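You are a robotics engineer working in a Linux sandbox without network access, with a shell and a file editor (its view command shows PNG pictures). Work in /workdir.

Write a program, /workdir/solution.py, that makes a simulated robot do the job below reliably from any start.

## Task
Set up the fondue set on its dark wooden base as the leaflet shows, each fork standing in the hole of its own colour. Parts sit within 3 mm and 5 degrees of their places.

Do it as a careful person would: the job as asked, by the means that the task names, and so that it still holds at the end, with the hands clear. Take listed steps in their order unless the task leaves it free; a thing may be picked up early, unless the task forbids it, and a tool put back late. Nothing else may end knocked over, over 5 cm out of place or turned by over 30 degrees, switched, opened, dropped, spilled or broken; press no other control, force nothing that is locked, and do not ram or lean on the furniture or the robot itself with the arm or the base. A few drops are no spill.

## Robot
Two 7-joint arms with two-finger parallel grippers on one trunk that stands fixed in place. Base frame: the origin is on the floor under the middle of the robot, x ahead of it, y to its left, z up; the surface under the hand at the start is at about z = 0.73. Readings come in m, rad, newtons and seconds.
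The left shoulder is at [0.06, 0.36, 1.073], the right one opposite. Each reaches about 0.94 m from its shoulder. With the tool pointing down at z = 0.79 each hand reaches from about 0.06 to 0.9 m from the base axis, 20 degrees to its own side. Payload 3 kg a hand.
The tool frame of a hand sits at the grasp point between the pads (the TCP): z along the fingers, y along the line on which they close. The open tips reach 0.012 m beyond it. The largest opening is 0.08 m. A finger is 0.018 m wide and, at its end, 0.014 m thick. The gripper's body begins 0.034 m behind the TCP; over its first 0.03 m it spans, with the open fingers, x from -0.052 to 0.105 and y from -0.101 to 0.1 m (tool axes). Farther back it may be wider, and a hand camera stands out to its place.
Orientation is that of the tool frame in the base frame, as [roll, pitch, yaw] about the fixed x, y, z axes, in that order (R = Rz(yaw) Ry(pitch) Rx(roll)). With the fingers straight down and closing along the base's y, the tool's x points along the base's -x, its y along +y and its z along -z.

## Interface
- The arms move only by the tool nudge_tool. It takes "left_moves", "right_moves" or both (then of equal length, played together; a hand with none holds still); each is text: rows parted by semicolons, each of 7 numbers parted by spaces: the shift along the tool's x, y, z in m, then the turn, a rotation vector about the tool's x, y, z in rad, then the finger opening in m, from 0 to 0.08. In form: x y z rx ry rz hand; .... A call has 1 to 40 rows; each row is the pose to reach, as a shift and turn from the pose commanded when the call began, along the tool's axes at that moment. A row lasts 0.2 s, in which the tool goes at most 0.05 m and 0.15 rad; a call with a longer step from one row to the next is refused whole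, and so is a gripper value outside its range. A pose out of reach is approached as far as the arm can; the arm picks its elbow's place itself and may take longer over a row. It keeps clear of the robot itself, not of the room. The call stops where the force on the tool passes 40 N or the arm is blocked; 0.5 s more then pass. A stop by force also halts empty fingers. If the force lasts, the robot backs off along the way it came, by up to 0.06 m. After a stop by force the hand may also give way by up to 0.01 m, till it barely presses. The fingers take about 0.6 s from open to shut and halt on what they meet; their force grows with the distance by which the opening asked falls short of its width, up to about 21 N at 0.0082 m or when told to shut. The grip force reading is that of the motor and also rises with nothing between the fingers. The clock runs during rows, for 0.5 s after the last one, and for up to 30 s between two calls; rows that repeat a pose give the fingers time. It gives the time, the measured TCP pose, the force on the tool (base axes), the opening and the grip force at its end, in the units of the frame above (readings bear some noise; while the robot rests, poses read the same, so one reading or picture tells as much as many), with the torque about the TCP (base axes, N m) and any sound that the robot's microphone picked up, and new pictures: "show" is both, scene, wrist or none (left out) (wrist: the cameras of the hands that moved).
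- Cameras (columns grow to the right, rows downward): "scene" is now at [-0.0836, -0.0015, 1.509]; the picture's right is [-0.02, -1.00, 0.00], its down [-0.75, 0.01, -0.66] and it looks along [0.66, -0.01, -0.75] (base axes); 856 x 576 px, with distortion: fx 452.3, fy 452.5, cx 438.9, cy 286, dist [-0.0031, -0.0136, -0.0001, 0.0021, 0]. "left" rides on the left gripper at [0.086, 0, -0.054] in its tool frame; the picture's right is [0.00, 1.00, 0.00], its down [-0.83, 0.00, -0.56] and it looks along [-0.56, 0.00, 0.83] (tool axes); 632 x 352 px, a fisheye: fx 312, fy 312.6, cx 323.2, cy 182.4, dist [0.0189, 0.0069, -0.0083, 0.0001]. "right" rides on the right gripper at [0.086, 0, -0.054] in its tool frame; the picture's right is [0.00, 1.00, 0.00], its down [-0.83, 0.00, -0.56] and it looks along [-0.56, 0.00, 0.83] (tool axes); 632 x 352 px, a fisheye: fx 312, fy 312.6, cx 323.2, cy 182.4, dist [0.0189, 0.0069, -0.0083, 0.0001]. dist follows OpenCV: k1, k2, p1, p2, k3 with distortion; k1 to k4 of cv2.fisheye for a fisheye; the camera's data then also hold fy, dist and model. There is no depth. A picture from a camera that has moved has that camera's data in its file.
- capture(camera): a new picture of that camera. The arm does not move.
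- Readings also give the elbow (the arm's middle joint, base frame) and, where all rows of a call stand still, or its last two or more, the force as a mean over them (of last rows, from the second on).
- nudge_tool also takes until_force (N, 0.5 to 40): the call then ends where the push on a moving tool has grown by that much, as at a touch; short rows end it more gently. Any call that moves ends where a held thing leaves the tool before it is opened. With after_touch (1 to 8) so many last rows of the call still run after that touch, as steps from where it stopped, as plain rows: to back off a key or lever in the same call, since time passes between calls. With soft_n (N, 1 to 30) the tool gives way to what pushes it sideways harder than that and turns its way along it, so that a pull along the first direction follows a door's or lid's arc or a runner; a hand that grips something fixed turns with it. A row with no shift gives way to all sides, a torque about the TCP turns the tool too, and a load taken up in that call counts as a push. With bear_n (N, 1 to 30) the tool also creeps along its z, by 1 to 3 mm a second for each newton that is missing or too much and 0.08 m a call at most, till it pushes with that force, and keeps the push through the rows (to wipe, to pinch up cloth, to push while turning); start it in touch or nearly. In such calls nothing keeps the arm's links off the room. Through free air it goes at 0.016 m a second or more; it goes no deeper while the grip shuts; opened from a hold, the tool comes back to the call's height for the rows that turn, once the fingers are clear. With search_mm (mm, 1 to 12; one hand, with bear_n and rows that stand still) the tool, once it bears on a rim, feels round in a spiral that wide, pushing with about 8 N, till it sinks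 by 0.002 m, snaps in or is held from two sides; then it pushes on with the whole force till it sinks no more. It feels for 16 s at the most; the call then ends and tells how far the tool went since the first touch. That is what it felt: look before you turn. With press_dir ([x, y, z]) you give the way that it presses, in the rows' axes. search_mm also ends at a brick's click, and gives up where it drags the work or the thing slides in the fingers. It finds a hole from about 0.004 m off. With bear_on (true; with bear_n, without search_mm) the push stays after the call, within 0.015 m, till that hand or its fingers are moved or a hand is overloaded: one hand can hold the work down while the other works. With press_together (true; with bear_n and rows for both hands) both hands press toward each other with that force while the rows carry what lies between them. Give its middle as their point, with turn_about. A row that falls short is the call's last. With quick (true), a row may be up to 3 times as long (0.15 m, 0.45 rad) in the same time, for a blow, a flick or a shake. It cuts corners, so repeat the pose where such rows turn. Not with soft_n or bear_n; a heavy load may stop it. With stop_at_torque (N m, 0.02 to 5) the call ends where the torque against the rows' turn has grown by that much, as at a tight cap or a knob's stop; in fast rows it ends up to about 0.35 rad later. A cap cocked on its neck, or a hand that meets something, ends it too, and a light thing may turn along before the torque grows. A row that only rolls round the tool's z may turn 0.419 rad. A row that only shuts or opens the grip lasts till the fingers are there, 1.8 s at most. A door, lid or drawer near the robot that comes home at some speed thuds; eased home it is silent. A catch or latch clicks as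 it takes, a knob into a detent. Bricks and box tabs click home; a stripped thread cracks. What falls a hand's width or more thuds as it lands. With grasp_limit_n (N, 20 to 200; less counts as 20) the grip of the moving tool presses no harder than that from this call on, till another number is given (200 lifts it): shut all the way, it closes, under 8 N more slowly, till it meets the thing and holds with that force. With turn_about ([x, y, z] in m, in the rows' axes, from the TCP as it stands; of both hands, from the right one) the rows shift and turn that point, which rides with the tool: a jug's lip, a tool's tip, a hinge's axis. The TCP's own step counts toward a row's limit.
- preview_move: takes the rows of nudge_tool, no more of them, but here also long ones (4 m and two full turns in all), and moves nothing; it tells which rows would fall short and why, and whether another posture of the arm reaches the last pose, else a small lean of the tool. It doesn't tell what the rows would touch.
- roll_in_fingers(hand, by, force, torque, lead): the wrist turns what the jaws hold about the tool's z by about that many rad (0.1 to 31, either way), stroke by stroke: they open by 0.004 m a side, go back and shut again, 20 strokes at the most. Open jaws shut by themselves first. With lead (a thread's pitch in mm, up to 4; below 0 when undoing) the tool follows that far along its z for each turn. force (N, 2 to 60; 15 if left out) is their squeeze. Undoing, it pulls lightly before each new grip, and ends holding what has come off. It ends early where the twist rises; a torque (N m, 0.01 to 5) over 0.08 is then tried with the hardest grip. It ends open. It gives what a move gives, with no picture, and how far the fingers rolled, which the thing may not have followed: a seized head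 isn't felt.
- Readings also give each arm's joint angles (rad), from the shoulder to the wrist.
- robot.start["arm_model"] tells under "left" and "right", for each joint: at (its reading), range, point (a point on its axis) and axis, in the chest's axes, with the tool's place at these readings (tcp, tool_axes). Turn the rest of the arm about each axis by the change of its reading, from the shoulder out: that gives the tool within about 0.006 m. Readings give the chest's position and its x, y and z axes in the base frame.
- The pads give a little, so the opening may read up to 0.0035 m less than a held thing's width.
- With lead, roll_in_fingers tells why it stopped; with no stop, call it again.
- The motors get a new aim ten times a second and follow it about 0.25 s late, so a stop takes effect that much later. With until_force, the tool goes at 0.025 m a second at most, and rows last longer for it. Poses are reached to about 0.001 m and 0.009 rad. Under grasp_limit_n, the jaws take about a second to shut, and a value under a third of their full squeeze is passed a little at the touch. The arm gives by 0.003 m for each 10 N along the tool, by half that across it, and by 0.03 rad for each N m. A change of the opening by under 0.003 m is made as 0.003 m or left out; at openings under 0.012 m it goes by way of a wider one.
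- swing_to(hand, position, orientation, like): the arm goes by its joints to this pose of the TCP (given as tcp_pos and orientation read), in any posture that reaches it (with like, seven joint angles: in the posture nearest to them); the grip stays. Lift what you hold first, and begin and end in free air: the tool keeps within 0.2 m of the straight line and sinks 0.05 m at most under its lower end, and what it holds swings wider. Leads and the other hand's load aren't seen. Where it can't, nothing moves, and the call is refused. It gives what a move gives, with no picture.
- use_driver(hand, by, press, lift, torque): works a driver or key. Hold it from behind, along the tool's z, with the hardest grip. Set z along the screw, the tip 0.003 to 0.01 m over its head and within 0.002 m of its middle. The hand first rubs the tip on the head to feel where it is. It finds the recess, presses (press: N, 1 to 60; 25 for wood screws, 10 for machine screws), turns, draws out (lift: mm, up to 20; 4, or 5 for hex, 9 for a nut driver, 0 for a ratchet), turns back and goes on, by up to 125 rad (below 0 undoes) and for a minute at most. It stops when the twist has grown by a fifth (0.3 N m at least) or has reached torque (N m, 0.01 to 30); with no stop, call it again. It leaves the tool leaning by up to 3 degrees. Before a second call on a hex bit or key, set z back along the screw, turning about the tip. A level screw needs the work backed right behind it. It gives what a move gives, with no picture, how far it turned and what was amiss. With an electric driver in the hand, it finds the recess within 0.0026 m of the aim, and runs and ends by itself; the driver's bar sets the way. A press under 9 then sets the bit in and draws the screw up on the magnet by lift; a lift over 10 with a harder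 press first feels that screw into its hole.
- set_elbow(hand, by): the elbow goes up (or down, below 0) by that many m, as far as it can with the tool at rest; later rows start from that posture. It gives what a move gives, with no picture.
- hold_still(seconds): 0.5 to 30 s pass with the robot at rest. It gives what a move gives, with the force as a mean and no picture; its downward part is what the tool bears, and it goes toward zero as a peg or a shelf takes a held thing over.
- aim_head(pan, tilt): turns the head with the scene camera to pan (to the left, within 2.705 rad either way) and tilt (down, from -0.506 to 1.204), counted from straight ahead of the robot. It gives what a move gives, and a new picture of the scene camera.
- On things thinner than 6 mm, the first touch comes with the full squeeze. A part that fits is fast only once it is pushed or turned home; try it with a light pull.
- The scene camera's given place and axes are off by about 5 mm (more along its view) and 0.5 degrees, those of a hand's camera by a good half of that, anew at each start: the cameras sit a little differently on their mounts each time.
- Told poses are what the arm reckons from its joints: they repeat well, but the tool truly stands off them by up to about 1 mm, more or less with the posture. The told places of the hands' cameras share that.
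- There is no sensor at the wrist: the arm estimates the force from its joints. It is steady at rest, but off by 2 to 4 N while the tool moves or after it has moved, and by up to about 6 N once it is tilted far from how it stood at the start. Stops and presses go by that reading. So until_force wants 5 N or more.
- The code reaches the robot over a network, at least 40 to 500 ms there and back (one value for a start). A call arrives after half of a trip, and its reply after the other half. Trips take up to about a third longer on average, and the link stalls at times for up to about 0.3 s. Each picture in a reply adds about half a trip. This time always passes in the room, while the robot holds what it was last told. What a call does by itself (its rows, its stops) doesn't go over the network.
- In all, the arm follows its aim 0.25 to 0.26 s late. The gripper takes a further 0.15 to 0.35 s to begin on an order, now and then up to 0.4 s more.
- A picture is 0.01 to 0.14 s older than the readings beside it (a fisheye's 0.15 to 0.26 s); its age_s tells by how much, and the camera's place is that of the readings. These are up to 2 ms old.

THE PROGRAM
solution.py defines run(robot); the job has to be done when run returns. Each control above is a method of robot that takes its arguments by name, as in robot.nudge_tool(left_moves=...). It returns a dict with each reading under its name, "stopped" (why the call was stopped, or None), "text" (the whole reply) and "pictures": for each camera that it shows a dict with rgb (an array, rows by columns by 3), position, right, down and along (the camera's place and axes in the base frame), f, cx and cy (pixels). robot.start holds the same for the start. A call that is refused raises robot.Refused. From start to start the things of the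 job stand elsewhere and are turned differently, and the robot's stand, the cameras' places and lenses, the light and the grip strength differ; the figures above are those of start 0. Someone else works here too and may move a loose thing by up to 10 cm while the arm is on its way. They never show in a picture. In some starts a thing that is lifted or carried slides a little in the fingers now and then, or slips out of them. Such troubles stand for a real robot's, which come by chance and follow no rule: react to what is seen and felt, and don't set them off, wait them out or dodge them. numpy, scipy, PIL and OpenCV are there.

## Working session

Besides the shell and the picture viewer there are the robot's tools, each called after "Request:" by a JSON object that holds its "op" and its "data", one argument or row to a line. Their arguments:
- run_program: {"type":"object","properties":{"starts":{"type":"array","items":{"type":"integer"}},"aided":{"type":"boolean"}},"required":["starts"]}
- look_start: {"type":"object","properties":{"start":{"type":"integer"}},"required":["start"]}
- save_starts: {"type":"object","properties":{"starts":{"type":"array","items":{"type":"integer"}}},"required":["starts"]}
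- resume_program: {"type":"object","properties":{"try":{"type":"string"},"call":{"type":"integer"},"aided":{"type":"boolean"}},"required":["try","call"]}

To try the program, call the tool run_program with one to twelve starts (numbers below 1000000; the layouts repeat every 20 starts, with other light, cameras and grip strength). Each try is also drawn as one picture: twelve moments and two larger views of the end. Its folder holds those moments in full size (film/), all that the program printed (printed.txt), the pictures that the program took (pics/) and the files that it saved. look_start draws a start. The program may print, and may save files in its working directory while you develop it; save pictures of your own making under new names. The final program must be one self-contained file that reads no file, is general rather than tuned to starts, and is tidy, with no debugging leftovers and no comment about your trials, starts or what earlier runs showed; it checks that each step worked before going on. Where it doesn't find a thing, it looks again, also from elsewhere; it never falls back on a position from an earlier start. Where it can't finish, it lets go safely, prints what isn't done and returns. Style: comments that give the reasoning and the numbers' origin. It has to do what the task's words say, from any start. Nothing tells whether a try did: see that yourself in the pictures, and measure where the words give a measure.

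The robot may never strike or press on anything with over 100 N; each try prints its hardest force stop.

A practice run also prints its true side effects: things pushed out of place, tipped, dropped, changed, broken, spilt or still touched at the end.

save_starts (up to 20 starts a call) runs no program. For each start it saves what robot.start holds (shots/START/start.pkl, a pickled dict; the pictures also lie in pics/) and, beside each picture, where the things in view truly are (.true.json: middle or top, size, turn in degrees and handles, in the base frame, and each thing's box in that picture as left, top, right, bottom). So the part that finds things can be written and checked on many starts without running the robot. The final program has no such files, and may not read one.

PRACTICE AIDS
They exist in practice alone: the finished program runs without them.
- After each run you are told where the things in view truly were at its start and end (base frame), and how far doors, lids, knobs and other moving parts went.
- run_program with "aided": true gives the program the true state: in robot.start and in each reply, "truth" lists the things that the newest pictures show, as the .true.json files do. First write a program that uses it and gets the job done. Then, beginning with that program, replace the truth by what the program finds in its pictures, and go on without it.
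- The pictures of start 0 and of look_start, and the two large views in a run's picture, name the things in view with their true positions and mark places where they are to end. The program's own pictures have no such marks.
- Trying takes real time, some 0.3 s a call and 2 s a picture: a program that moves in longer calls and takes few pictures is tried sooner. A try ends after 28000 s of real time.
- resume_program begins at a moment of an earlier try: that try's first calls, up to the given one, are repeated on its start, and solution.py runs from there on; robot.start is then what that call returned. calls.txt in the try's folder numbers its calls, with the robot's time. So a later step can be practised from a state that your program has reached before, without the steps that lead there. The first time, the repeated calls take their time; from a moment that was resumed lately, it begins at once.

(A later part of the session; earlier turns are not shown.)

```bash
cd /workdir && cat src/60_job.py dev/harness.py dev/build.sh /tmp/ed.py
```

```text
# ---------------------------------------------------------------------------------------------
# The job
# ---------------------------------------------------------------------------------------------

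PARK = np.array([0.42, 0.62, 1.12])     # beside the head camera's picture, and over everything
HEAD_AIMS = ((0.0, 0.85), (0.45, 0.85), (-0.45, 0.85), (0.0, 0.6), (0.0, 1.1))      # pan, tilt
# Spots on and round the board, a little closer together than a hand camera sees from 0.3 m.
LOOKOUTS = grid((0.5, 0.25), (0.25, 0.25), (0, 1)).reshape(-1, 3) + (0, 0.1, 0)
ATTEMPTS = 7
LEAST_SCORE = 0.15              # a grip with less of the ample room is worth moving forks for
# How a part may hang off its last known pose in the tool frame: gripped as it was, or after
# sliding down between the pads and swinging about the line on which they close.
IN_FINGERS = (0.002, 0.001, 0.0015, 0.025, 0.04, 0.03)
SLID = (0.002, 0.001, 0.003, 0.025, 0.08, 0.03)
SLIDE_ROOM = 0.03               # about the pads' length: the most that a part can slide and stay


class Job:
    def __init__(self, robot):
        self.robot = robot
        self.arms = [Arm(robot, side) for side in ("left", "right")]
        self.table = None
        self.head_error = Pose()
        self.base_seen_by = None
        self.steps = []
        self.aside = {}                 # forks that are stood out of the way, with their slots

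    # Getting about

    def park(self, arm):
        side = -arm.mirror
        goal = Pose(PARK * (1, side, 1), tool_turn(0.6 * side))
        if np.linalg.norm(arm.pose.p - goal.p) > 0.03:
            # Until the table has been seen, all is taken as full up to the parking height.
            heights = self.table.heights() if self.table else HeightMap(PARK[2] - 0.03)
            arm.run(plan_route(arm, heights, goal))

    def travel(self, arm, goal, load=None):
        """Takes a hand to `goal`, with the other one out of its way, and gives its view there."""
        for other in self.arms:
            if other is not arm:
                self.park(other)
        arm.run(plan_route(arm, self.table.heights(), goal, load) + [goal] * 2, show=True)
        return arm.view()

    # Looking

    def head_view(self, aim=None):
        for arm in self.arms:
            self.park(arm)
        if aim:
            self.robot.aim_head(pan=aim[0], tilt=aim[1])
            self.robot.hold_still(seconds=0.5)
        view = View(self.robot.capture(camera="scene")["pictures"]["scene"])
        view.pose = view.pose @ self.head_error
        return view

    def hand_view(self, place, distance, arms=None):
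        """A hand camera's view of a place given in the base's frame."""
        table = self.table
        return self.travel(*plan_viewpoint(arms or self.arms, table.heights(), table.base(place), distance))

    def survey(self):
        """Finds the base and all parts, turning the head if the base doesn't show."""
        for arm in self.arms:
            arm.calibrate()
            self.park(arm)
            arm.calibrate()
        for aim in (None, *HEAD_AIMS):
            view = self.head_view(aim)
            fit = find_base(view)
            if fit.support > 0.52 and self.take_stock(view, fit.pose):
                return
        raise Trouble("the base was not found")

    def take_stock(self, view, base):
        """Notes what the head camera shows; tells whether a close look confirms the base."""
        table = self.table = Table(base, find_leaflet(view, base))
        # The racks are fixed to the board. Each rod is looked at before it is taken.
        table.parts = [Leg(Pose(slot)) for slot in LEG_SLOTS] + [Fork(Pose(slot)) for slot in FORK_SLOTS]
        for kind in (Crown, Ring, Collar, Pot, Cup):
            table.parts.append(kind())
            table.find(view, table.parts[-1])
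        table.note_clutter(view)
        close = self.hand_view(BLOCK_TOP * Z, 0.25).behind(table.screens(FIXTURES))
        fit = search([close], base_marks, Guess(base, BASE_FROM_AFAR))
        if fit.support > 0.5:
            self.head_error = view.pose.inv() @ fit.pose @ base.inv() @ view.pose
            table.base = fit.pose
        return fit.support > 0.5

    def refit_base(self, view):
        """Sets the base where this view shows it. What is then measured against it in the same
        view is free of the errors of that arm and camera."""
        table = self.table
        guess = Guess(upright(table.base.p, table.base.yaw), BASE_FROM_NEAR)
        fit = search([view.behind(table.screens(FIXTURES))], base_marks, guess)
        if fit.support > 0.5 and fit.in_view > 0.08:
            table.base, self.base_seen_by = fit.pose, view.arm

    def inspect(self, view, part):
        """Measures a part in a close view; tells whether it is there."""
        if part.seat and np.linalg.norm(part.pose.p - part.seat.p) < 0.02:
            self.refit_base(view)
        fit = self.table.measure(view, part, part.pose)
        part.lost = fit is None
        if fit:
            part.pose = self.table.base.inv() @ fit.pose
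        return not part.lost

    def seek(self, part):
        """Looks for a lost part where it was last, from the head, and then all round there."""
        last = part.pose(part.middle) if part.pose else np.mean(BOARD, 0)
        spots = sorted(LOOKOUTS, key=lambda spot: np.linalg.norm(spot - last))
        for spot in [last, None, *spots]:
            try:
                view = self.head_view() if spot is None else self.hand_view(spot, 0.3)
            except Trouble:
                continue
            if self.table.find(view, part):
                return
        raise Trouble(f"the {part.name} was not found")

    def review(self, parts):
        """Looks at parts that should be in their seats, and measures those that are in sight."""
        if parts:
            view = self.hand_view(np.mean([part.seat(part.middle) for part in parts], 0), 0.3)
            for part in parts:
                self.inspect(view, part)

    def assign_forks(self):
        """Gives each fork the hole whose paint is nearest to its handle's hue."""
        table, forks = self.table, self.table.of(Fork)
        view = self.hand_view(FORK_SLOTS.mean(0) + 0.06 * Z, 0.3)
        for fork in forks:
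            for distance in (0.2, 0.25, None):
                if self.inspect(view, fork):
                    colour = fork.colour_in(view.behind(table.screens(fork)), table.base @ fork.pose)
                    if colour is not None:
                        fork.tint = tint_of(colour)
                        break
                if distance is None:
                    raise Trouble("a fork is not in its rack")
                view = self.hand_view(fork.pose(0.06 * Z), distance)
        view = self.hand_view(BLOCK_TOP * Z, 0.25)
        self.refit_base(view)
        paints = []
        for hole in FORK_HOLES:
            ring = ring_points(0.0095, BLOCK_TOP, 24, hole)
            colours = view.behind(table.screens()).colours(table.base(ring))
            if len(colours) < 8:
                colours = self.hand_view(hole, 0.2).colours(table.base(ring))
            paints.append(tint_of(np.median(colours, 0)))
        _, holes = linear_sum_assignment([[fork.tint @ paint for paint in paints] for fork in forks],
                                         maximize=True)
        for fork, hole in zip(forks, holes):
            fork.seat = Pose(FORK_HOLES[hole] - fork.sink * Z)

    # Handling

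    def plan(self, part, without=()):
        """The transfer of a part toward its seat, as if the parts `without` were not there. A rod
        may be stood in its rack or beside its seat on the way, for another grip to take it on."""
        table = self.table
        stages = [table.base @ pose for pose in table.vacant(part)
                  if pose.p[2] < DECK / 4 or abs(pose.p[0] - part.seat.p[0]) < 0.001]
        return plan_transfer(self.arms, table.heights(part, *without), part, table.base @ part.pose,
                             table.base @ part.aim, stages)

    def stand(self, fork, socket):
        """Takes a fork to a socket that is not its seat."""
        seat, fork.seat = fork.seat, socket
        try:
            self.assemble([fork])
        finally:
            fork.seat, fork.tries, fork.allowed = seat, 0, AIMED_MISFIT

    def make_room(self, part):
        """Where the tall forks keep the wrist from a round part, stands the nearest ones in the
        base for a while. Tells whether it did."""
        table = self.table
        forks = sorted((fork for fork in table.of(Fork) if part.circles and fork not in self.aside),
                       key=lambda fork: np.linalg.norm(fork.pose.p - part.pose.p))[:3]
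        count = next((n for n in range(1, len(forks) + 1) if self.plan(part, forks[:n]).score > 0.3), 0)
        for fork in forks[:count]:
            # Not in its own hole, as that step comes later; and far from the part, yet near by.
            holes = [pose for pose in table.vacant(fork)
                     if pose.p[2] > DECK / 4 and np.linalg.norm(pose.p - fork.seat.p) > 0.01]
            self.aside[fork] = Pose(min(FORK_SLOTS, key=lambda slot: np.linalg.norm(slot - fork.pose.p)))
            self.stand(fork, max(holes, key=lambda pose: np.linalg.norm(pose.p - part.pose.p)
                                 - 0.9 * np.linalg.norm(pose.p - fork.pose.p)))
        return count > 0

    def approach(self, part):
        """Brings a hand over a part, where the close view confirms the planned grip."""
        table, looked = self.table, False
        for _ in range(8):
            if part.lost:
                self.seek(part)
            pose, plan = table.base @ part.pose, self.plan(part)
            if plan.score < LEAST_SCORE and self.make_room(part):
                looked = False
                continue
            if plan.score <= 0:
                raise Trouble(f"no grip on the {part.name} has room and reach")
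            arm, goal = plan.arm, stand_off(part, pose, pose @ plan.grip)[-1]
            off = arm.pose.inv() @ goal
            if looked and np.linalg.norm(off.p) < 0.02 and np.linalg.norm(rotvec(off.R)) < 0.2:
                return plan
            if isinstance(part, Collar) and arm is not self.base_seen_by and not looked:
                # In the hand it will hide the base, so this arm measures that beforehand.
                self.refit_base(self.hand_view(0.1 * Z, 0.3, [arm]))
            arm.set_opening(part.opening)
            looked = self.inspect(self.travel(arm, goal), part)
        raise Trouble(f"the {part.name} is not where it seemed to be")

    def pick(self, arm, part, grip):
        """Takes a part, lifts it clear and makes sure that it hangs well."""
        pose = self.table.base @ part.pose
        tool = pose @ grip
        clear, over = stand_off(part, pose, tool)
        if arm.run(straight([arm.pose, over, clear, tool], 0.004), until_force=8):
            raise Trouble(f"the fingers met something on the way down to the {part.name}")
        arm.set_opening(0.0)
        if not arm.holds(part):
            raise Trouble(f"the fingers closed on {arm.width * 1000:.1f} mm, not on the {part.name}")
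        gripped = part.in_hand = arm.pose.inv() @ pose
        part.pose = None
        arm.glide(arm.pose.shifted((part.sink + SLIDE_ROOM) * Z), 0.008, show=True)
        self.see_held(arm, arm.view(), part)
        if np.linalg.norm(part.in_hand.inv().p - gripped.inv().p) > 0.008:
            raise Trouble(f"the {part.name} has slid too far in the fingers to be carried")

    def see_held(self, arm, view, part):
        """Notes where a held part truly hangs. If the picture doesn't tell, the last pose stands:
        every move toward a seat stops at a touch anyway."""
        if not arm.holds(part):
            raise Trouble(f"the {part.name} slipped out")
        view, pose = view.behind(self.table.screens()), arm.pose @ part.in_hand
        best = search([view], part.outline, Guess(pose, IN_FINGERS, arm.pose))
        # A slide is believed only where it fits clearly better.
        bar = best.merit + 0.05
        for slide in np.arange(0, part.height - part.in_hand.inv().p[2] + 0.008, 0.007):
            fit = search([view], part.outline, Guess(pose.shifted(-slide * Z), SLID, arm.pose))
            if fit.merit > bar and part.shows(view, fit):
                best, bar = fit, fit.merit
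        if part.shows(view, best):
            part.in_hand = arm.pose.inv() @ best.pose

    def line_up(self, arm, part, target):
        """Lowers a held part to 4 mm over its place, steering by pictures that show both. Gives
        the tool pose that takes out the last bit of error."""
        for step in range(5):
            view = arm.view()
            self.see_held(arm, view, part)
            pose = arm.pose @ part.in_hand
            self.refit_base(view.behind([(pose, part)]))
            wanted = (self.table.base @ target).shifted((part.sink + (0.004 if step else 0.009)) * Z)
            if not part.period:
                wanted.R = swing(pose.axis, wanted.axis) @ pose.R
            # The wrist sticks and then jumps by 0.01 rad, so turns under that only add noise.
            square = np.linalg.norm(rotvec(wanted.R.T @ pose.R)) < (0.01 if step < 2 else 0.02)
            if square:
                wanted.R = pose.R
            miss = (wanted.p - pose.p) * (1, 1, 0)
            if np.linalg.norm(miss) < 0.0015:
                wanted.p -= 0.3 * miss          # small shifts come out a third too long
            goal = wanted @ part.in_hand.inv()
            if step == 4 or step > 1 and square and np.linalg.norm(miss) < 0.0006:
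                return goal
            # Always arriving from above keeps the joints' play on the same side.
            rows = straight([arm.pose, goal.shifted(0.003 * Z), goal], 0.003)
            if arm.run(rows + [goal] * 2, show=True, until_force=8):
                self.back_off(arm, part, target)
        return arm.pose

    def gap(self, arm, part, target):
        """How far a held part is over a pose in the base's frame."""
        return (arm.pose @ part.in_hand).p[2] - self.table.base(target.p)[2]

    def back_off(self, arm, part, target):
        """After a touch above the rim, which tells that the part hangs lower than it seemed to."""
        low = max(self.gap(arm, part, target) - part.sink, 0)
        part.in_hand = part.in_hand.shifted(-low * arm.pose.R[2])
        arm.glide(arm.pose.shifted(0.012 * Z), 0.005, show=True)

    def insert(self, arm, part, target):
        """Carries a part to a pose in the base's frame and lowers it till it bears there."""
        over = (self.table.base @ target).shifted((part.sink + SLIDE_ROOM) * Z)
        self.travel(arm, over @ part.in_hand.inv(),
                    part.in_hand(part.skin) - (SLIDE_ROOM - AMPLE_UNDER_WAY[1]) * arm.pose.R[2])
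        for feel in (False, False, True):
            hover = self.line_up(arm, part, target)
            bottom = hover.shifted(-(part.sink + 0.012) * Z)
            if not arm.run(straight([arm.pose, hover.shifted(-0.0015 * Z), bottom], 0.0015),
                           until_force=6):
                arm.glide(hover.shifted(0.01 * Z), 0.005)
                raise Trouble(f"nothing is there to bear the {part.name}")
            if feel and self.gap(arm, part, target) > part.sink / 2:
                arm.run([arm.pose] * 5, bear_n=10, search_mm=4, press_dir=list(-arm.pose.R[2]))
                arm.glide(arm.pose.shifted(0.002 * Z))
            if self.gap(arm, part, target) < part.sink / 2 + 0.001 * feel:
                arm.glide(arm.pose.shifted(0.001 * Z))      # eases the push before letting go
                part.pose = target
                return
            self.back_off(arm, part, target)
        raise Trouble(f"the {part.name} does not go in")

    def let_go(self, arm, part):
        """Opens and draws back; what still hangs in the fingers is first lowered till it bears."""
        if arm.holds(part) and part.pose is None:
            arm.glide(arm.pose.shifted((self.table.base.p[2] - arm.pose.p[2]) * Z), 0.003, until_force=6)
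        arm.set_opening(part.opening)
        arm.glide(arm.pose.shifted(STAND_OFF * Z), 0.01, show=True)

    def carry(self, part):
        """One try at taking a part to its seat; a part that won't go there is put back."""
        plan = self.approach(part)
        if part.misfit < part.allowed:
            return
        arm, source, target = plan.arm, part.pose, self.table.base.inv() @ plan.target
        try:
            self.pick(arm, part, plan.grip)
            self.insert(arm, part, target)
        except Trouble:
            if part.pose is None and arm.holds(part):
                self.insert(arm, part, source)
            raise
        finally:
            hand = self.table.base.inv()(arm.pose.p)
            try:
                self.let_go(arm, part)
            finally:
                part.lost = True
                part.pose = part.pose or min((source, target), key=lambda pose: np.linalg.norm(pose.p - hand))
            self.inspect(arm.view(), part)

    # The leaflet's steps

    def lay_out_steps(self):
        """Gives each part its seat, and lists them in the leaflet's order."""
        table = self.table
        (cup,), (crown,), (ring,), (pot,), (collar,) = map(table.of, (Cup, Crown, Ring, Pot, Collar))
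        legs = table.of(Leg)
        for part, z in ((cup, 0.0097), (crown, 0.0395), (ring, 0.0894), (pot, 0.0922), (collar, 0.1645)):
            part.seat = Pose(z * Z)
        for leg, hole in zip(legs, LEG_HOLES[::-1]):
            leg.seat = Pose(hole - leg.sink * Z)
        crown.rests_on, ring.rests_on, pot.rests_on, collar.rests_on = [cup], legs, [ring], [pot]
        self.assign_forks()
        # Block by block; in each the far hole first, as a nearer fork would hide it from the hand.
        forks = sorted(table.of(Fork), key=lambda fork: (fork.seat.p[0], -table.base(fork.seat.p * Y)[0]))
        self.steps = [cup, crown, *legs, ring, pot, collar, *forks]

    def assemble(self, steps):
        """Works on the first of these parts that is not in its seat until there is none."""
        while True:
            part = next((part for part in steps if part.misfit > part.allowed), None)
            if part is None:
                return
            if part.tries == ATTEMPTS:
                raise Trouble(f"the {part.name} did not get to its place")
            part.tries += 1
            try:
                self.carry(part)
            except Trouble as trouble:
                print(f"{part.name}: {trouble}")
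                self.review(part.rests_on)
            # A third of the tolerance is kept in hand, until a part has passed or had three tries.
            if part.misfit < part.allowed or part.tries == 3:
                part.allowed = 1.0
            while self.aside and part.circles and part.misfit < part.allowed:
                self.stand(*self.aside.popitem())

    def work(self):
        self.survey()
        for part in self.table.parts:
            if part.lost:
                self.seek(part)
        self.lay_out_steps()
        self.assemble(self.steps)
        # A last look at what stands in the open, and at putting right what has moved since.
        forks = self.steps[-6:]
        for parts in (forks[:3], forks[3:], self.table.of(Collar)):
            self.review(parts)
        self.assemble(self.steps)


def run(robot):
    job = Job(robot)
    try:
        job.work()
    except Trouble as trouble:
        left = [part.name for part in job.steps if part.misfit > 1] or ["all parts"]
        print(f"Not done: {trouble}. Not in place: {', '.join(left)}.")
    for arm in job.arms:
        try:
            job.park(arm)
        except Trouble as trouble:
            print(f"The {arm.side} arm did not get clear: {trouble}")


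# ======================= DEV HARNESS (not part of the final program) =======================
import pickle, time, traceback, json, os
np.set_printoptions(suppress=True, linewidth=220)
_NAMES={'burner cup':Cup,'burner crown':Crown,'stand leg':Leg,'pot ring':Ring,'cheese pot':Pot,'splash collar':Collar,'fondue fork':Fork}
def _mm(v,n=1): return np.round(np.asarray(v,float)*1e3,n)
class _Proxy:
    def __init__(s,robot): s.r=robot; s.start=robot.start; s.Refused=robot.Refused; s.n=0; s.log=[]; s.truth=robot.start.get('truth'); s.f=open('calls.pkl','wb'); pickle.dump(('start',{},robot.start),s.f)
    def __getattr__(s,name):
        def call(**k):
            s.n+=1; r=getattr(s.r,name)(**k); pickle.dump((name,k,r),s.f); s.f.flush()
            if r.get('truth'): s.truth=r['truth']
            s.last=r
            side='left' if 'left_moves' in k else 'right' if 'right_moves' in k else None
            if side:
                o={a:b for a,b in k.items() if 'moves' not in a and a!='press_dir'}
                extra=r['text'] if (r['stopped'] and 'as much as was asked' not in r['stopped']) or 'search_mm' in k or 'out of reach' in r['text'] or 'hear' in r['text'] or 'sound' in r['text'] else ''
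                print('   #%d t%.0f %s rows %d %s -> p %s F %s w %.1f %s %s'%(s.n,r['clock'],side[0].upper(),k[side+'_moves'].count(';')+1,o,_mm(r[side+'_tcp_pos']),np.round(r[side+'_contact_force'],1),r[side+'_gripper_width']*1e3,'TOUCH' if r['stopped'] else '',extra[:420].replace('\n',' | ')),flush=True)
            else: print('   #%d %s %s'%(s.n,name,k),flush=True)
            return r
        return call
_P=None;_J=None;_V=[]
def _kind_of(outline): return getattr(outline,'__self__',None)
_search=search
_Q=[None]
def _log(fit,v,k,guess,tag=''):
    name=k.name if k else 'base'; g=guess.at(np.zeros(6)); t=''
    if k and _P.truth:
        c=fit.pose(k.middle); T=[u for u in _P.truth if _NAMES.get(u['name']) is type(k)]
        if T: u=min(T,key=lambda u:np.linalg.norm(c-u['centre'])); t='| vs truth %s tilt %.1f yaw %.1f'%(_mm(c-u['centre']),u['tilt'],u['yaw'])
    if k and k.period and k.circles: a,b=k.marks_found(v,fit.pose); tag+=' marks %.2f/%d'%(a/max(b,1),b)
    if k and not k.shows(v,fit): tag+=' NOSHOW'
    print('      fit[%d] %s sup %.2f view %.2f p %s d %s tilt %.1f yaw %.1f%s %s'%(len(_V),name,fit.support,fit.in_view,_mm(fit.pose.p),_mm(fit.pose.p-g.p),np.degrees(fit.pose.tilt),np.degrees(fit.pose.yaw),tag,t),flush=True)
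    _V.append(0); pickle.dump(dict(call=_P.n,name=name,tint=getattr(k,'tint',None),support=fit.support,pose=(fit.pose.p,fit.pose.R),guess=(g.p,g.R),sigma=guess.sigma,frame=(guess.frame.p,guess.frame.R),cam=(v.pose.p,v.pose.R),screens=[(p.p,p.R,so.tubes,so.boxes) for p,so in v.screens]),_FF); _FF.flush()
def search(views,outline,guess):
    fit=_search(views,outline,guess); v=views[0]; k=_kind_of(outline)
    if v.fisheye and (k or outline is base_marks):
        if _Q[0] is not None: _Q[0].append((fit,v,k,guess))
        else: _log(fit,v,k,guess)
    return fit
_fr=fit_round
def fit_round(view,part,pose,*a):
    _Q[0]=[]
    try: fit=_fr(view,part,pose,*a)
    finally: _Q[0]=None
    if view.fisheye: _log(fit,view,part,Guess(pose,np.ones(6)))
    return fit
_sh=Job.see_held
def _see(s,arm,view,part):
    _Q[0]=q=[]
    try: _sh(s,arm,view,part)
    finally: _Q[0]=None
    pose=arm.pose@part.in_hand; i=int(np.argmin([np.linalg.norm(f[0].pose.p-pose.p) for f in q])); f=q[i]
    _log(f[0],f[1],part,q[0][3],' held%d tcp %s'%(i,_mm(part.in_hand.inv().p)))
Job.see_held=_see
_plan=plan_transfer
def plan_transfer(*a,**k):
    pl=_plan(*a,**k); print('   plan %s %s score %.2f lean %.0f target %s'%(a[2].name,pl.arm.side,pl.score,np.degrees(np.arccos(-pl.grip.axis[2])),_mm((_J.table.base.inv()@pl.target).p,0))); return pl
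def _trace(name):
    f=getattr(Job,name)
    def g(s,*a,**k):
        print('%s %s'%(name.upper(),' '.join(x.name for x in a if isinstance(x,Part))),flush=True); r=f(s,*a,**k)
        if name in('carry',):
            p=[x for x in a if isinstance(x,Part)][0]
            if p.pose is not None and p.seat is not None: o=p.seat.inv()@p.pose; print('   => %s off %s tilt %.1f yaw %.1f misfit %s'%(p.name,_mm(o(p.middle)-p.middle),np.degrees(o.tilt),np.degrees(o.yaw),round(p.misfit,2)))
        return r
    setattr(Job,name,g)
for _n in('survey','seek','assign_forks','pick','insert','carry','review','stand'):
    if hasattr(Job,_n): _trace(_n)
_init=Job.__init__
def _i(s,r):
    global _J; _J=s; _init(s,r)
Job.__init__=_i
_cal=Arm.calibrate
def _c(s): _cal(s); print('   calib',s.side,'%.2f'%s.mount_support,_mm(s.mount_error.p),np.round(rotvec(s.mount_error.R),4))
Arm.calibrate=_c
_T=[]
def _ti(s,*a): Exception.__init__(s,*a); _T.append('#%d %s'%(_P.n,str(a[0])[:70]))
Trouble.__init__=_ti
_run=run
def run(robot):
    global _P,_FF
    import sys; out=sys.stdout; sys.stdout=open('log.txt','w')
    _P=_Proxy(robot); _FF=open('fits.pkl','wb'); t=time.time(); tb=''
    try: _run(_P)
    except Exception: tb=traceback.format_exc(); print(tb)
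    print('END calls %d real %.0f s cpu %.0f s'%(_P.n,time.time()-t,time.process_time()))
    sys.stdout.close(); sys.stdout=out
    print(tb[-700:],'TROUBLES',_T,'misfits',' '.join('%s%.1f'%(p.name[:2],p.misfit) for p in _J.steps),[l for l in open('log.txt') if l.startswith('Not done')])
#!/bin/bash
# build.sh [final] : concatenates src (+ harness unless final) into solution.py
cd /workdir; cat src/*.py > solution.py; [ "$1" = final ] || cat dev/harness.py >> solution.py
python -m py_compile solution.py && wc -l solution.py
def sub(path,a,b,count=1):
    s=open(path).read(); assert a in s,(path,a[:60]); open(path,'w').write(s.replace(a,b,count))
def cut(path,a,b,new):
    s=open(path).read(); i=s.index(a); j=s.index(b,i) if b else len(s); open(path,'w').write(s[:i]+new+s[j:])
C,S,K,T,M,J=['/workdir/src/%s.py'%n for n in ('10_core','20_space','30_kit','40_table','50_moves','60_job')]
```

```bash
cd /workdir && grep -h "left the tool" runs/01[0-4]*/log.txt | cut -c1-330; cat dev/lib.py dev/t_plan.py /tmp/t7.py dev/show.sh
```

```text
fork: stopped in row 9 (right hand): the held thing left the tool; the commanded pose is now the measured one
leg: stopped in row 7 (left hand): the held thing left the tool; the commanded pose is now the measured one
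fork: stopped in row 11 (right hand): the held thing left the tool; the commanded pose is now the measured one
import pickle,sys,glob,json,time
from PIL import Image,ImageDraw
for f in sorted(glob.glob('/workdir/src/*.py')): exec(compile(open(f).read(),f,'exec'))
CUP,CROWN,LEG,RING,POT,COLLAR,FORK=Cup(),Crown(),Leg(),Ring(),Pot(),Collar(),Fork()
np.set_printoptions(suppress=True,linewidth=200)
def mm(v,n=1): return np.round(np.asarray(v)*1e3,n)
def matched(v,outline,pose,reach=2):
    e,n,_=edges_in_sight(v,outline,pose); P=v.project(pose(e.points)); f,w=match_edges(v,P,n,e.contrast,reach); return e,P,n,f,w
def overlay(v,items,size=600,pad=12,box=None):
    M=[matched(v,o,p) for o,p in items]; U=np.concatenate([m[1] for m in M]) if M else []
    if box is None:
        lo,hi=(U.min(0)-pad,U.max(0)+pad) if len(U) else (np.zeros(2),np.array(v.rgb.shape[1::-1])); c=(lo+hi)/2; h=(hi-lo).max()/2; box=[int(c[0]-h),int(c[1]-h),int(c[0]-h)+int(2*h),int(c[1]-h)+int(2*h)]
    k=size/(box[2]-box[0]); im=Image.fromarray(v.rgb.astype(np.uint8)).crop(box).resize((size,int(k*(box[3]-box[1]))),Image.BICUBIC); D=ImageDraw.Draw(im)
    r=1.3 if k>1.5 else .6
    for e,P,n,f,w in M:
        for u,o in zip(P,(w>0.3)&(np.abs(np.sum((f-P)*n,1))<1)): x,y=(u+.5-box[:2])*k; D.ellipse((x-r,y-r,x+r,y+r),fill=(0,255,0) if o else (255,0,255))
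    return im.rotate(180) if v.fisheye else im
def sheet(ims,cols,out='/tmp/a.png',tags=None):
    w=max(i.width for i in ims);h=max(i.height for i in ims); W=Image.new('RGB',(w*cols,h*-(-len(ims)//cols)))
    for k,i in enumerate(ims):
        if tags: ImageDraw.Draw(i).text((3,3),str(tags[k]),fill=(255,255,0))
        W.paste(i,((k%cols)*w,(k//cols)*h))
    W.save(out)
class FakeRobot:
    def __init__(s,start): s.start=start; s.Refused=KeyError
def start_of(n): return pickle.load(open(f'/workdir/shots/{n}/start.pkl','rb'))
def truth_of(n):
    T=[]
    for c in ['scene','left','right']:
        for t in json.load(open(f'/workdir/shots/{n}/pics/000_{c}.true.json'))['things']:
            if not any(u['name']==t['name'] and u['centre']==t['centre'] for u in T): T.append(t)
    return T
NAMES={'burner cup':CUP,'burner crown':CROWN,'stand leg':LEG,'pot ring':RING,'cheese pot':POT,'splash collar':COLLAR,'fondue fork':FORK}
def piece_fit(obs,kind,fixed=()):
    """obs: (view,pose). Joint fit of a radial and axial offset per outline piece, poses free."""
    rows=[];n=len(kind.edges(Z)); J=[];r=[];W=[];cnt=np.zeros(n)
    for oi,(v,pose) in enumerate(obs):
        eye=pose.inv()(v.pose.p)
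        for pi,pc in enumerate(kind.edges(eye)):
            pc=pc.only(~kind.hides(pc.points,eye)); e,P,nn,f,w=matched(v,lambda _:pc,pose,3)
            if not len(P): continue
            d=np.sum((f-P)*nn,1); j=np.zeros((len(P),2*n+6*len(obs))); s=lambda q:np.sum((v.project(q)-P)*nn,1)/1e-5
            j[:,2*pi]=s(pose(e.points+1e-5*unit(e.outward*[1,1,0]))); j[:,2*pi+1]=s(pose(e.points+1e-5*Z))
            for a in range(6): j[:,2*n+6*oi+a]=s(pose.stepped(1e-5*np.eye(6)[a])(e.points))
            J.append(j);r.append(d);W.append(w);cnt[pi]+=len(d); rows+= [pi]*len(d)
    J=np.concatenate(J);r=np.concatenate(r);W=np.concatenate(W);rows=np.array(rows); x=np.zeros(J.shape[1])
    sg=np.r_[np.full(2*n,.002),np.tile([.003,.003,.003,.05,.05,.05],len(obs))]; sg[list(fixed)]=1e-6
    for sc in (2,1.5,1,.7,.5,.5):
        w=W/(1+((r-J@x)/sc)**2)**2; x=np.linalg.solve(J.T@(w[:,None]*J)+np.diag(sg**-2.),J.T@(w*r))
    for pi in range(n): m=rows==pi; print('   piece',pi,'out %+.2f z %+.2f'%tuple(x[2*pi:2*pi+2]*1e3),'n',m.sum(),'sup %.2f'%np.mean(W[m]*(np.abs(r-J@x)[m]<1)),'mad %.2f'%np.median(np.abs(r-J@x)[m]))
def true_base(n):
    T=truth_of(n%20)+truth_of(n%20+20); b=[t for t in T if t['name']=='pot ring'][0]
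    return upright([*b['centre'][:2],0.739],np.radians(b['yaw']))@Pose([0.33,0.018,0])
def true_things(n):
    T=[]
    for t in truth_of(n%20)+truth_of(n%20+20):
        if not any(u['name']==t['name'] and np.linalg.norm(np.subtract(u['centre'],t['centre']))<.01 for u in T): T.append(t)
    return T
def calls_of(run):
    out=[];f=open(glob.glob(f'/workdir/runs/{run}*/calls.pkl')[0],'rb')
    while True:
        try: out.append(pickle.load(f))
        except EOFError: return out
def fits_of(run):
    out=[];f=open(glob.glob(f'/workdir/runs/{run}*/fits.pkl')[0],'rb')
    while True:
        try: out.append(pickle.load(f))
        except EOFError: return out
def pose_of(r,s): return Pose(r[s+'_tcp_pos'],Rotation.from_euler('xyz',r[s+'_orientation']).as_matrix())
def view_of(C,f):
    r=C[f['call']][2]; cam=Pose(*f['cam']); pic=min((p for k,p in r['pictures'].items()),key=lambda p:np.linalg.norm(p['position']-cam.p)); v=View(pic); v.pose=cam
    v.screens=[(Pose(p,R),Solid(t,b)) for p,R,t,b in f['screens']]; return v
KINDS={k.name:k for k in NAMES.values()}
def part_of(f):
    k=type(KINDS[f['name']])()
    if f.get('tint') is not None: k.tint=f['tint']
    return k
def outline_of(f): return base_marks if f['name']=='base' else part_of(f).outline
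def guess_of(f): return Guess(Pose(*f['guess']),f['sigma'],Pose(*f['frame']))
exec(open('/workdir/dev/lib.py').read())
def world(n):
    B=true_base(n); T=Table(B,B@upright([-.2,.327,-.009],np.pi))
    for t in true_things(n):
        k=NAMES.get(t['name'])
        if k and k.circles:
            R=rot(np.radians(t['yaw'])*Z)
            if t['tilt']>3: R=rot(B.R[:,0]*np.radians(t['tilt'])*(-1 if B.inv()(t['centre'])[1]>0.1 else 1))@R
            T.parts.append(type(k)(B.inv()@Pose(np.array(t['centre'])-R[:,2]*k.height/2,R)))
    T.parts+=[Leg(Pose(p)) for p in LEG_SLOTS]+[Fork(Pose(p)) for p in FORK_SLOTS]
    return T
if __name__=='__main__':
  for n in eval(sys.argv[1]):
    T=world(n); st=start_of(n); arms=[Arm(FakeRobot(st),s) for s in('left','right')]; F=T.of(Fork); out=[]; t0=time.time()
    steps=[(T.of(Cup)[0],(0,0,.01)),(T.of(Crown)[0],(0,0,.04))]+[(l,(*h[:2],.012)) for l,h in zip(T.of(Leg),LEG_HOLES[::-1])]+[(T.of(Ring)[0],(0,0,.09)),(T.of(Pot)[0],(0,0,.094)),(T.of(Collar)[0],(0,0,.168))]
    steps+=[(F[f],(*FORK_HOLES[h,:2],.015)) for f,h in (((4,2),(1,1),(5,0),(0,5),(3,4),(2,3)) if n!=4 else ((5,0),(1,1),(4,2),(2,3),(3,4),(0,5)))]
    for part,seat in steps:
        k=part; seat=Pose(seat)
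        for again in range(3):
            H=T.heights(part)
            stages=[T.base@Pose(p) for p in [*FORK_SLOTS,*(FORK_HOLES[:3]-.03*Z)] if all(np.linalg.norm(f.pose.p-p)>.01 for f in F)] if isinstance(k,Fork) else []
            pl=plan_transfer(arms,H,k,T.base@part.pose,T.base@seat,stages)
            if pl.score<=0: out.append(k.name+' NONE'); part.pose=seat; break
            pl.arm.pose=(T.base@part.pose@pl.grip).shifted(Z*(k.sink+.01)); pl.arm.width=k.grip_width
            try:
                r=plan_route(pl.arm,H,(pl.target@pl.grip).shifted(Z*(k.sink+.016)),pl.grip.inv()(k.skin)); p,R=stack(r); top=(r[np.argmax(p[:,2])]@pl.grip.inv()).p[2]-.739
            except Trouble: top=9
            part.pose=T.base.inv()@pl.target; done=np.linalg.norm(part.pose.p-seat.p)<.001
            out.append('%s%s %s%.1f/%.0f/%.0f'%(k.name[:3],'' if done else '*',pl.arm.side[0].upper(),pl.score,np.degrees(np.arccos(-pl.grip.axis[2])),top*100))
            if done: break
    print(n,mm(T.base.p[:2],0),' '.join(out),'%.0fs'%(time.time()-t0),flush=True)
exec(open('/workdir/dev/lib.py').read())
ims=[];tags=[]
for run,n,calls,col in (('014_start1',1,range(121,134),(108,46,32)),('014_start4',4,range(236,246),(66,102,177))):
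    C=calls_of(run); F=fits_of(run); b=[f for f in F if f['name']=='base' and f['call']<calls[0] and f['support']>.6][-1]; B=Pose(*b['pose'])
    tr=[C[c][2].get('truth') for c in calls if C[c][0]=='capture'][0]
    T=Table(B,B@upright([-.2,.327,-.009],np.pi))
    for t in tr:
        k=NAMES.get(t['name'])
        if k and t['tilt']<10: T.parts.append(type(k)(B.inv()@upright(np.array(t['centre'])-k.middle,np.radians(t['yaw']))))
        elif k: fallen=t
    print(fallen)
    for c in calls:
        for cam,pic in C[c][2].get('pictures',{}).items():
            v=View(pic)
            if cam!='scene':
                a=Arm(FakeRobot(C[0][2]),cam); a.reply=C[c][2]; a.width=.018; v=a.view()
            f=Fork(); f.tint=tint_of(np.array(col,float)); T.parts.append(f); t0=time.time(); ok=T.find(v,f); T.parts.pop()
            inview=v.behind(T.screens()).sees(np.array([fallen['centre']]))[0]
            print(run,c,cam,'inview',inview,'found',ok,'%.0fs'%(time.time()-t0),*((mm((B@f.pose)(f.middle)-fallen['centre']),'tilt %.1f'%np.degrees(f.pose.tilt)) if ok else ()),flush=True)
            if ok or inview: ims.append(overlay(v,[(f.outline,B@f.pose)] if ok else [],size=310,pad=30,box=None if ok else [0,0,632,352])); tags.append('%s %d'%(run[4:],c))
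sheet(ims[:12],4,tags=tags)
#!/bin/bash
# show.sh RUN FROM TO : log between call numbers, without good base fits
awk -v a=$2 -v b=$3 '/^   #[0-9]+/{n=substr($1,2)+0} n>=a && n<=b' $(ls /workdir/runs/$1*/log.txt 2>/dev/null || ls /workdir/runs/$1*/printed.txt) | grep -v "base sup 0.[789]\|base sup 1.00" | grep -v "^ *$" | cut -c1-${4:-175}
```

```bash
cd /workdir && grep -h "the held thing left\|fingers: the held\|left the too" -B3 runs/01[0-4]*/log.txt | grep "#" | cut -c1-200
```

```text
   #120 t356 R rows 3 {} -> p [ 547.5   57.3 1068.8] F [-0.9 -3.4  0. ] w 18.1  
   #121 t358 R rows 10 {'show': 'wrist'} -> p [ 547.2   57.6 1138.5] F [0.1 0.4 0. ] w 18.1  
   #111 t372 L rows 3 {} -> p [736.5 143.7 843.1] F [ 2.1  2.6 -2. ] w 29.9  
   #112 t375 L rows 10 {'show': 'wrist'} -> p [735.9 143.9 912.5] F [ 1.8  1.5 -0.5] w 29.9  
   #234 t762 R rows 9 {'show': 'wrist'} -> p [ 532.1  -90.  1058.6] F [-1.4  0.3 -1.3] w 18.0  
```

```bash
cd /workdir && grep -h "left the tool" runs/01[0-4]*/log.txt runs/01[0-4]*/printed.txt | cut -c1-200; dev/show.sh 014_start1 116 127 220 | head -40
```

```text
fork: stopped in row 9 (right hand): the held thing left the tool; the commanded pose is now the measured one
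leg: stopped in row 7 (left hand): the held thing left the tool; the commanded pose is now the measured one
fork: stopped in row 11 (right hand): the held thing left the tool; the commanded pose is now the measured one
ring: stopped in row 4 (right hand): the held thing left the tool; the commanded pose is now the measured one
fork: stopped in row 6 (right hand): the held thing left the tool; the commanded pose is now the measured one
TROUBLES ['#74 stopped in row 4 (right hand): the held thing left the tool; the comma', '#116 the pot does not go in', '#131 the pot is not seen in the fingers', '#192 stopped in row 6 (right hand): t
 TROUBLES ['#119 stopped in row 9 (right hand): the held thing left the tool; the comma', '#137 no hand camera can get a view there', '#141 the fork was not found', '#158 no hand camera can get a view
 TROUBLES ['#110 stopped in row 7 (left hand): the held thing left the tool; the comman', '#232 stopped in row 11 (right hand): the held thing left the tool; the comm', '#252 no hand camera can get a 
   #116 t346 R rows 25 {'until_force': 8} -> p [575.1 152.5 913.6] F [-1.1 -3.3  0. ] w 18.1  
   #117 t348 R rows 3 {} -> p [575.2 152.5 913.5] F [-1.1 -3.3 -0.3] w 8.0  
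   #118 t351 R rows 11 {'show': 'wrist'} -> p [575.1 153.  977.6] F [ 0.2 -2.9  0.4] w 8.0  
      fit[113] fork sup 0.59 view 1.00 p [575.5 151.8 802.1] d [-0.6 -0.2 -0.1] tilt 0.3 yaw 89.9 held0 tcp [ -0.1   0.1 175.5] | vs truth [ 0.5 -0.6 -0.9] tilt 0.0 yaw 90.0
INSERT fork
   #119 t354 R rows 36 {'show': 'wrist'} -> p [ 547.5   57.2 1068.7] F [-1.  -3.4 -0.4] w 0.0 TOUCH clock: 353.9 | left_tcp_pos: [0.4202, 0.6195, 1.1189] | left_orientation: [-3.136, 0.002, -2.541] | left_contact_force: 
   #120 t356 R rows 3 {} -> p [ 547.5   57.3 1068.8] F [-0.9 -3.4  0. ] w 18.1  
   #121 t358 R rows 10 {'show': 'wrist'} -> p [ 547.2   57.6 1138.5] F [0.1 0.4 0. ] w 18.1  
      fit[114] fork sup 0.15 view 0.78 p [577.5 153.7 738.3] d [1.4 1.8 0.1] tilt 1.0 yaw 89.9 NOSHOW | vs truth [  3.1 -39.6  -0.7] tilt 0.0 yaw 90.0
fork: stopped in row 9 (right hand): the held thing left the tool; the commanded pose is now the measured one
REVIEW 
CARRY fork
SEEK fork
   #122 t361 R rows 9 {'show': 'wrist'} -> p [ 516.8   94.  1029.6] F [-0.6 -0.4 -0.1] w 18.1  
      fit[115] fork sup 0.02 view 0.77 p [576.8 151.3 738.2] d [ 0.7 -0.7  0. ] tilt 0.1 yaw 89.9 NOSHOW | vs truth [ 1.7 40.3 -0.8] tilt 0.0 yaw 90.0
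      fit[116] fork sup 0.02 view 0.77 p [576.  151.5 738.2] d [ 0.7 -0.7  0. ] tilt 0.3 yaw 90.0 NOSHOW | vs truth [ 1.4 40.2 -0.8] tilt 0.0 yaw 90.0
      fit[117] fork sup 0.00 view 0.00 p [ 677.1 -327.8  748.4] d [0. 0. 0.] tilt 0.0 yaw 90.0 NOSHOW | vs truth [ 102.1 -312.7    9.4] tilt 0.0 yaw 90.0
      fit[118] fork sup 0.00 view 0.00 p [ 727.1 -327.8  748.5] d [0. 0. 0.] tilt 0.0 yaw 90.0 NOSHOW | vs truth [ 152.1 -312.7    9.5] tilt 0.0 yaw 90.0
      fit[119] fork sup 0.00 view 0.00 p [ 777.1 -327.8  748.5] d [0. 0. 0.] tilt 0.0 yaw 90.0 NOSHOW | vs truth [ 202.1 -312.7    9.5] tilt 0.0 yaw 90.0
      fit[120] fork sup 0.13 view 0.75 p [674.3 -81.4 748.5] d [-2.9 -7.6  0.2] tilt 3.5 yaw 90.0 NOSHOW | vs truth [ 97.1 -71.9   9.3] tilt 0.0 yaw 90.0
      fit[121] fork sup 0.03 view 0.75 p [727.4 -73.2 748.3] d [ 0.2  0.6 -0. ] tilt 0.1 yaw 90.0 NOSHOW | vs truth [152.4 -57.9   9.3] tilt 0.0 yaw 90.0
      fit[122] fork sup 0.04 view 0.76 p [777.3 -73.5 748.4] d [ 0.   0.3 -0. ] tilt 0.1 yaw 90.0 NOSHOW | vs truth [202.2 -58.7   9.4] tilt 0.0 yaw 90.0
   #123 t368 R rows 30 {} -> p [ 419.1 -619.7 1121.4] F [ 0.3 -1.8 -1.1] w 18.1  
   #124 capture {'camera': 'scene'}
   #125 t376 L rows 27 {'show': 'wrist'} -> p [545.5  49.  932.4] F [ 0.6 -1.9 -1.2] w 80.0  
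      fit[123] fork sup 0.08 view 0.77 p [576.2 152.7 738.3] d [0.  0.7 0.1] tilt 1.0 yaw 89.9 NOSHOW | vs truth [  0.2 -40.9  -0.8] tilt 0.0 yaw 90.0
      fit[124] fork sup 0.06 view 0.77 p [575.2 153.2 738.3] d [-0.1  0.9  0.1] tilt 0.7 yaw 89.9 NOSHOW | vs truth [ -0.2 -40.7  -0.7] tilt 0.0 yaw 90.0
      fit[125] fork sup 0.02 view 0.35 p [ 677.1 -327.7  748.4] d [ 0.  0. -0.] tilt 0.0 yaw 90.0 NOSHOW | vs truth [ 102.1 -312.7    9.4] tilt 0.0 yaw 90.0
      fit[126] fork sup 0.16 view 0.19 p [ 727.6 -327.4  748.5] d [ 0.5  0.3 -0. ] tilt 0.2 yaw 90.0 NOSHOW | vs truth [ 152.8 -312.2    9.5] tilt 0.0 yaw 90.0
      fit[127] fork sup 0.00 view 0.00 p [ 777.1 -327.8  748.5] d [0. 0. 0.] tilt 0.0 yaw 90.0 NOSHOW | vs truth [ 202.1 -312.7    9.5] tilt 0.0 yaw 90.0
      fit[128] fork sup 0.27 view 0.06 p [677.  -74.1 748.3] d [-0.2 -0.4  0. ] tilt 0.0 yaw 90.0 NOSHOW | vs truth [101.9 -59.1   9.3] tilt 0.0 yaw 90.0
      fit[129] fork sup 0.06 view 0.15 p [728.  -71.9 748.3] d [ 0.8  1.8 -0. ] tilt 0.3 yaw 90.0 NOSHOW | vs truth [153.2 -56.4   9.3] tilt 0.0 yaw 90.0
      fit[130] fork sup 0.12 view 0.29 p [775.4 -78.  748.4] d [-1.8 -4.2 -0. ] tilt 0.7 yaw 90.0 NOSHOW | vs truth [199.9 -64.1   9.3] tilt 0.0 yaw 90.0
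   #126 t380 L rows 13 {'show': 'wrist'} -> p [544.2 299.2 931.6] F [-1.  -1.1  0.5] w 80.0  
      fit[131] fork sup 0.24 view 0.78 p [576.3 152.4 738.1] d [ 0.1  0.4 -0. ] tilt 0.4 yaw 89.9 NOSHOW | vs truth [ 0.8 42.  -0.9] tilt 0.0 yaw 90.0
      fit[132] fork sup 0.22 view 0.78 p [575.2 152.7 738.1] d [-0.1  0.5 -0.1] tilt 0.3 yaw 89.9 NOSHOW | vs truth [ 0.1 42.2 -0.9] tilt 0.0 yaw 90.0
      fit[133] fork sup 0.00 view 0.00 p [ 677.1 -327.8  748.4] d [0. 0. 0.] tilt 0.0 yaw 90.0 NOSHOW | vs truth [ 102.1 -312.7    9.4] tilt 0.0 yaw 90.0
      fit[134] fork sup 0.00 view 0.00 p [ 727.1 -327.8  748.5] d [0. 0. 0.] tilt 0.0 yaw 90.0 NOSHOW | vs truth [ 152.1 -312.7    9.5] tilt 0.0 yaw 90.0
      fit[135] fork sup 0.00 view 0.00 p [ 777.1 -327.8  748.5] d [0. 0. 0.] tilt 0.0 yaw 90.0 NOSHOW | vs truth [ 202.1 -312.7    9.5] tilt 0.0 yaw 90.0
      fit[136] fork sup 0.19 view 0.37 p [677.6 -73.6 748.3] d [0.4 0.2 0. ] tilt 0.1 yaw 90.0 NOSHOW | vs truth [102.7 -58.4   9.3] tilt 0.0 yaw 90.0
```

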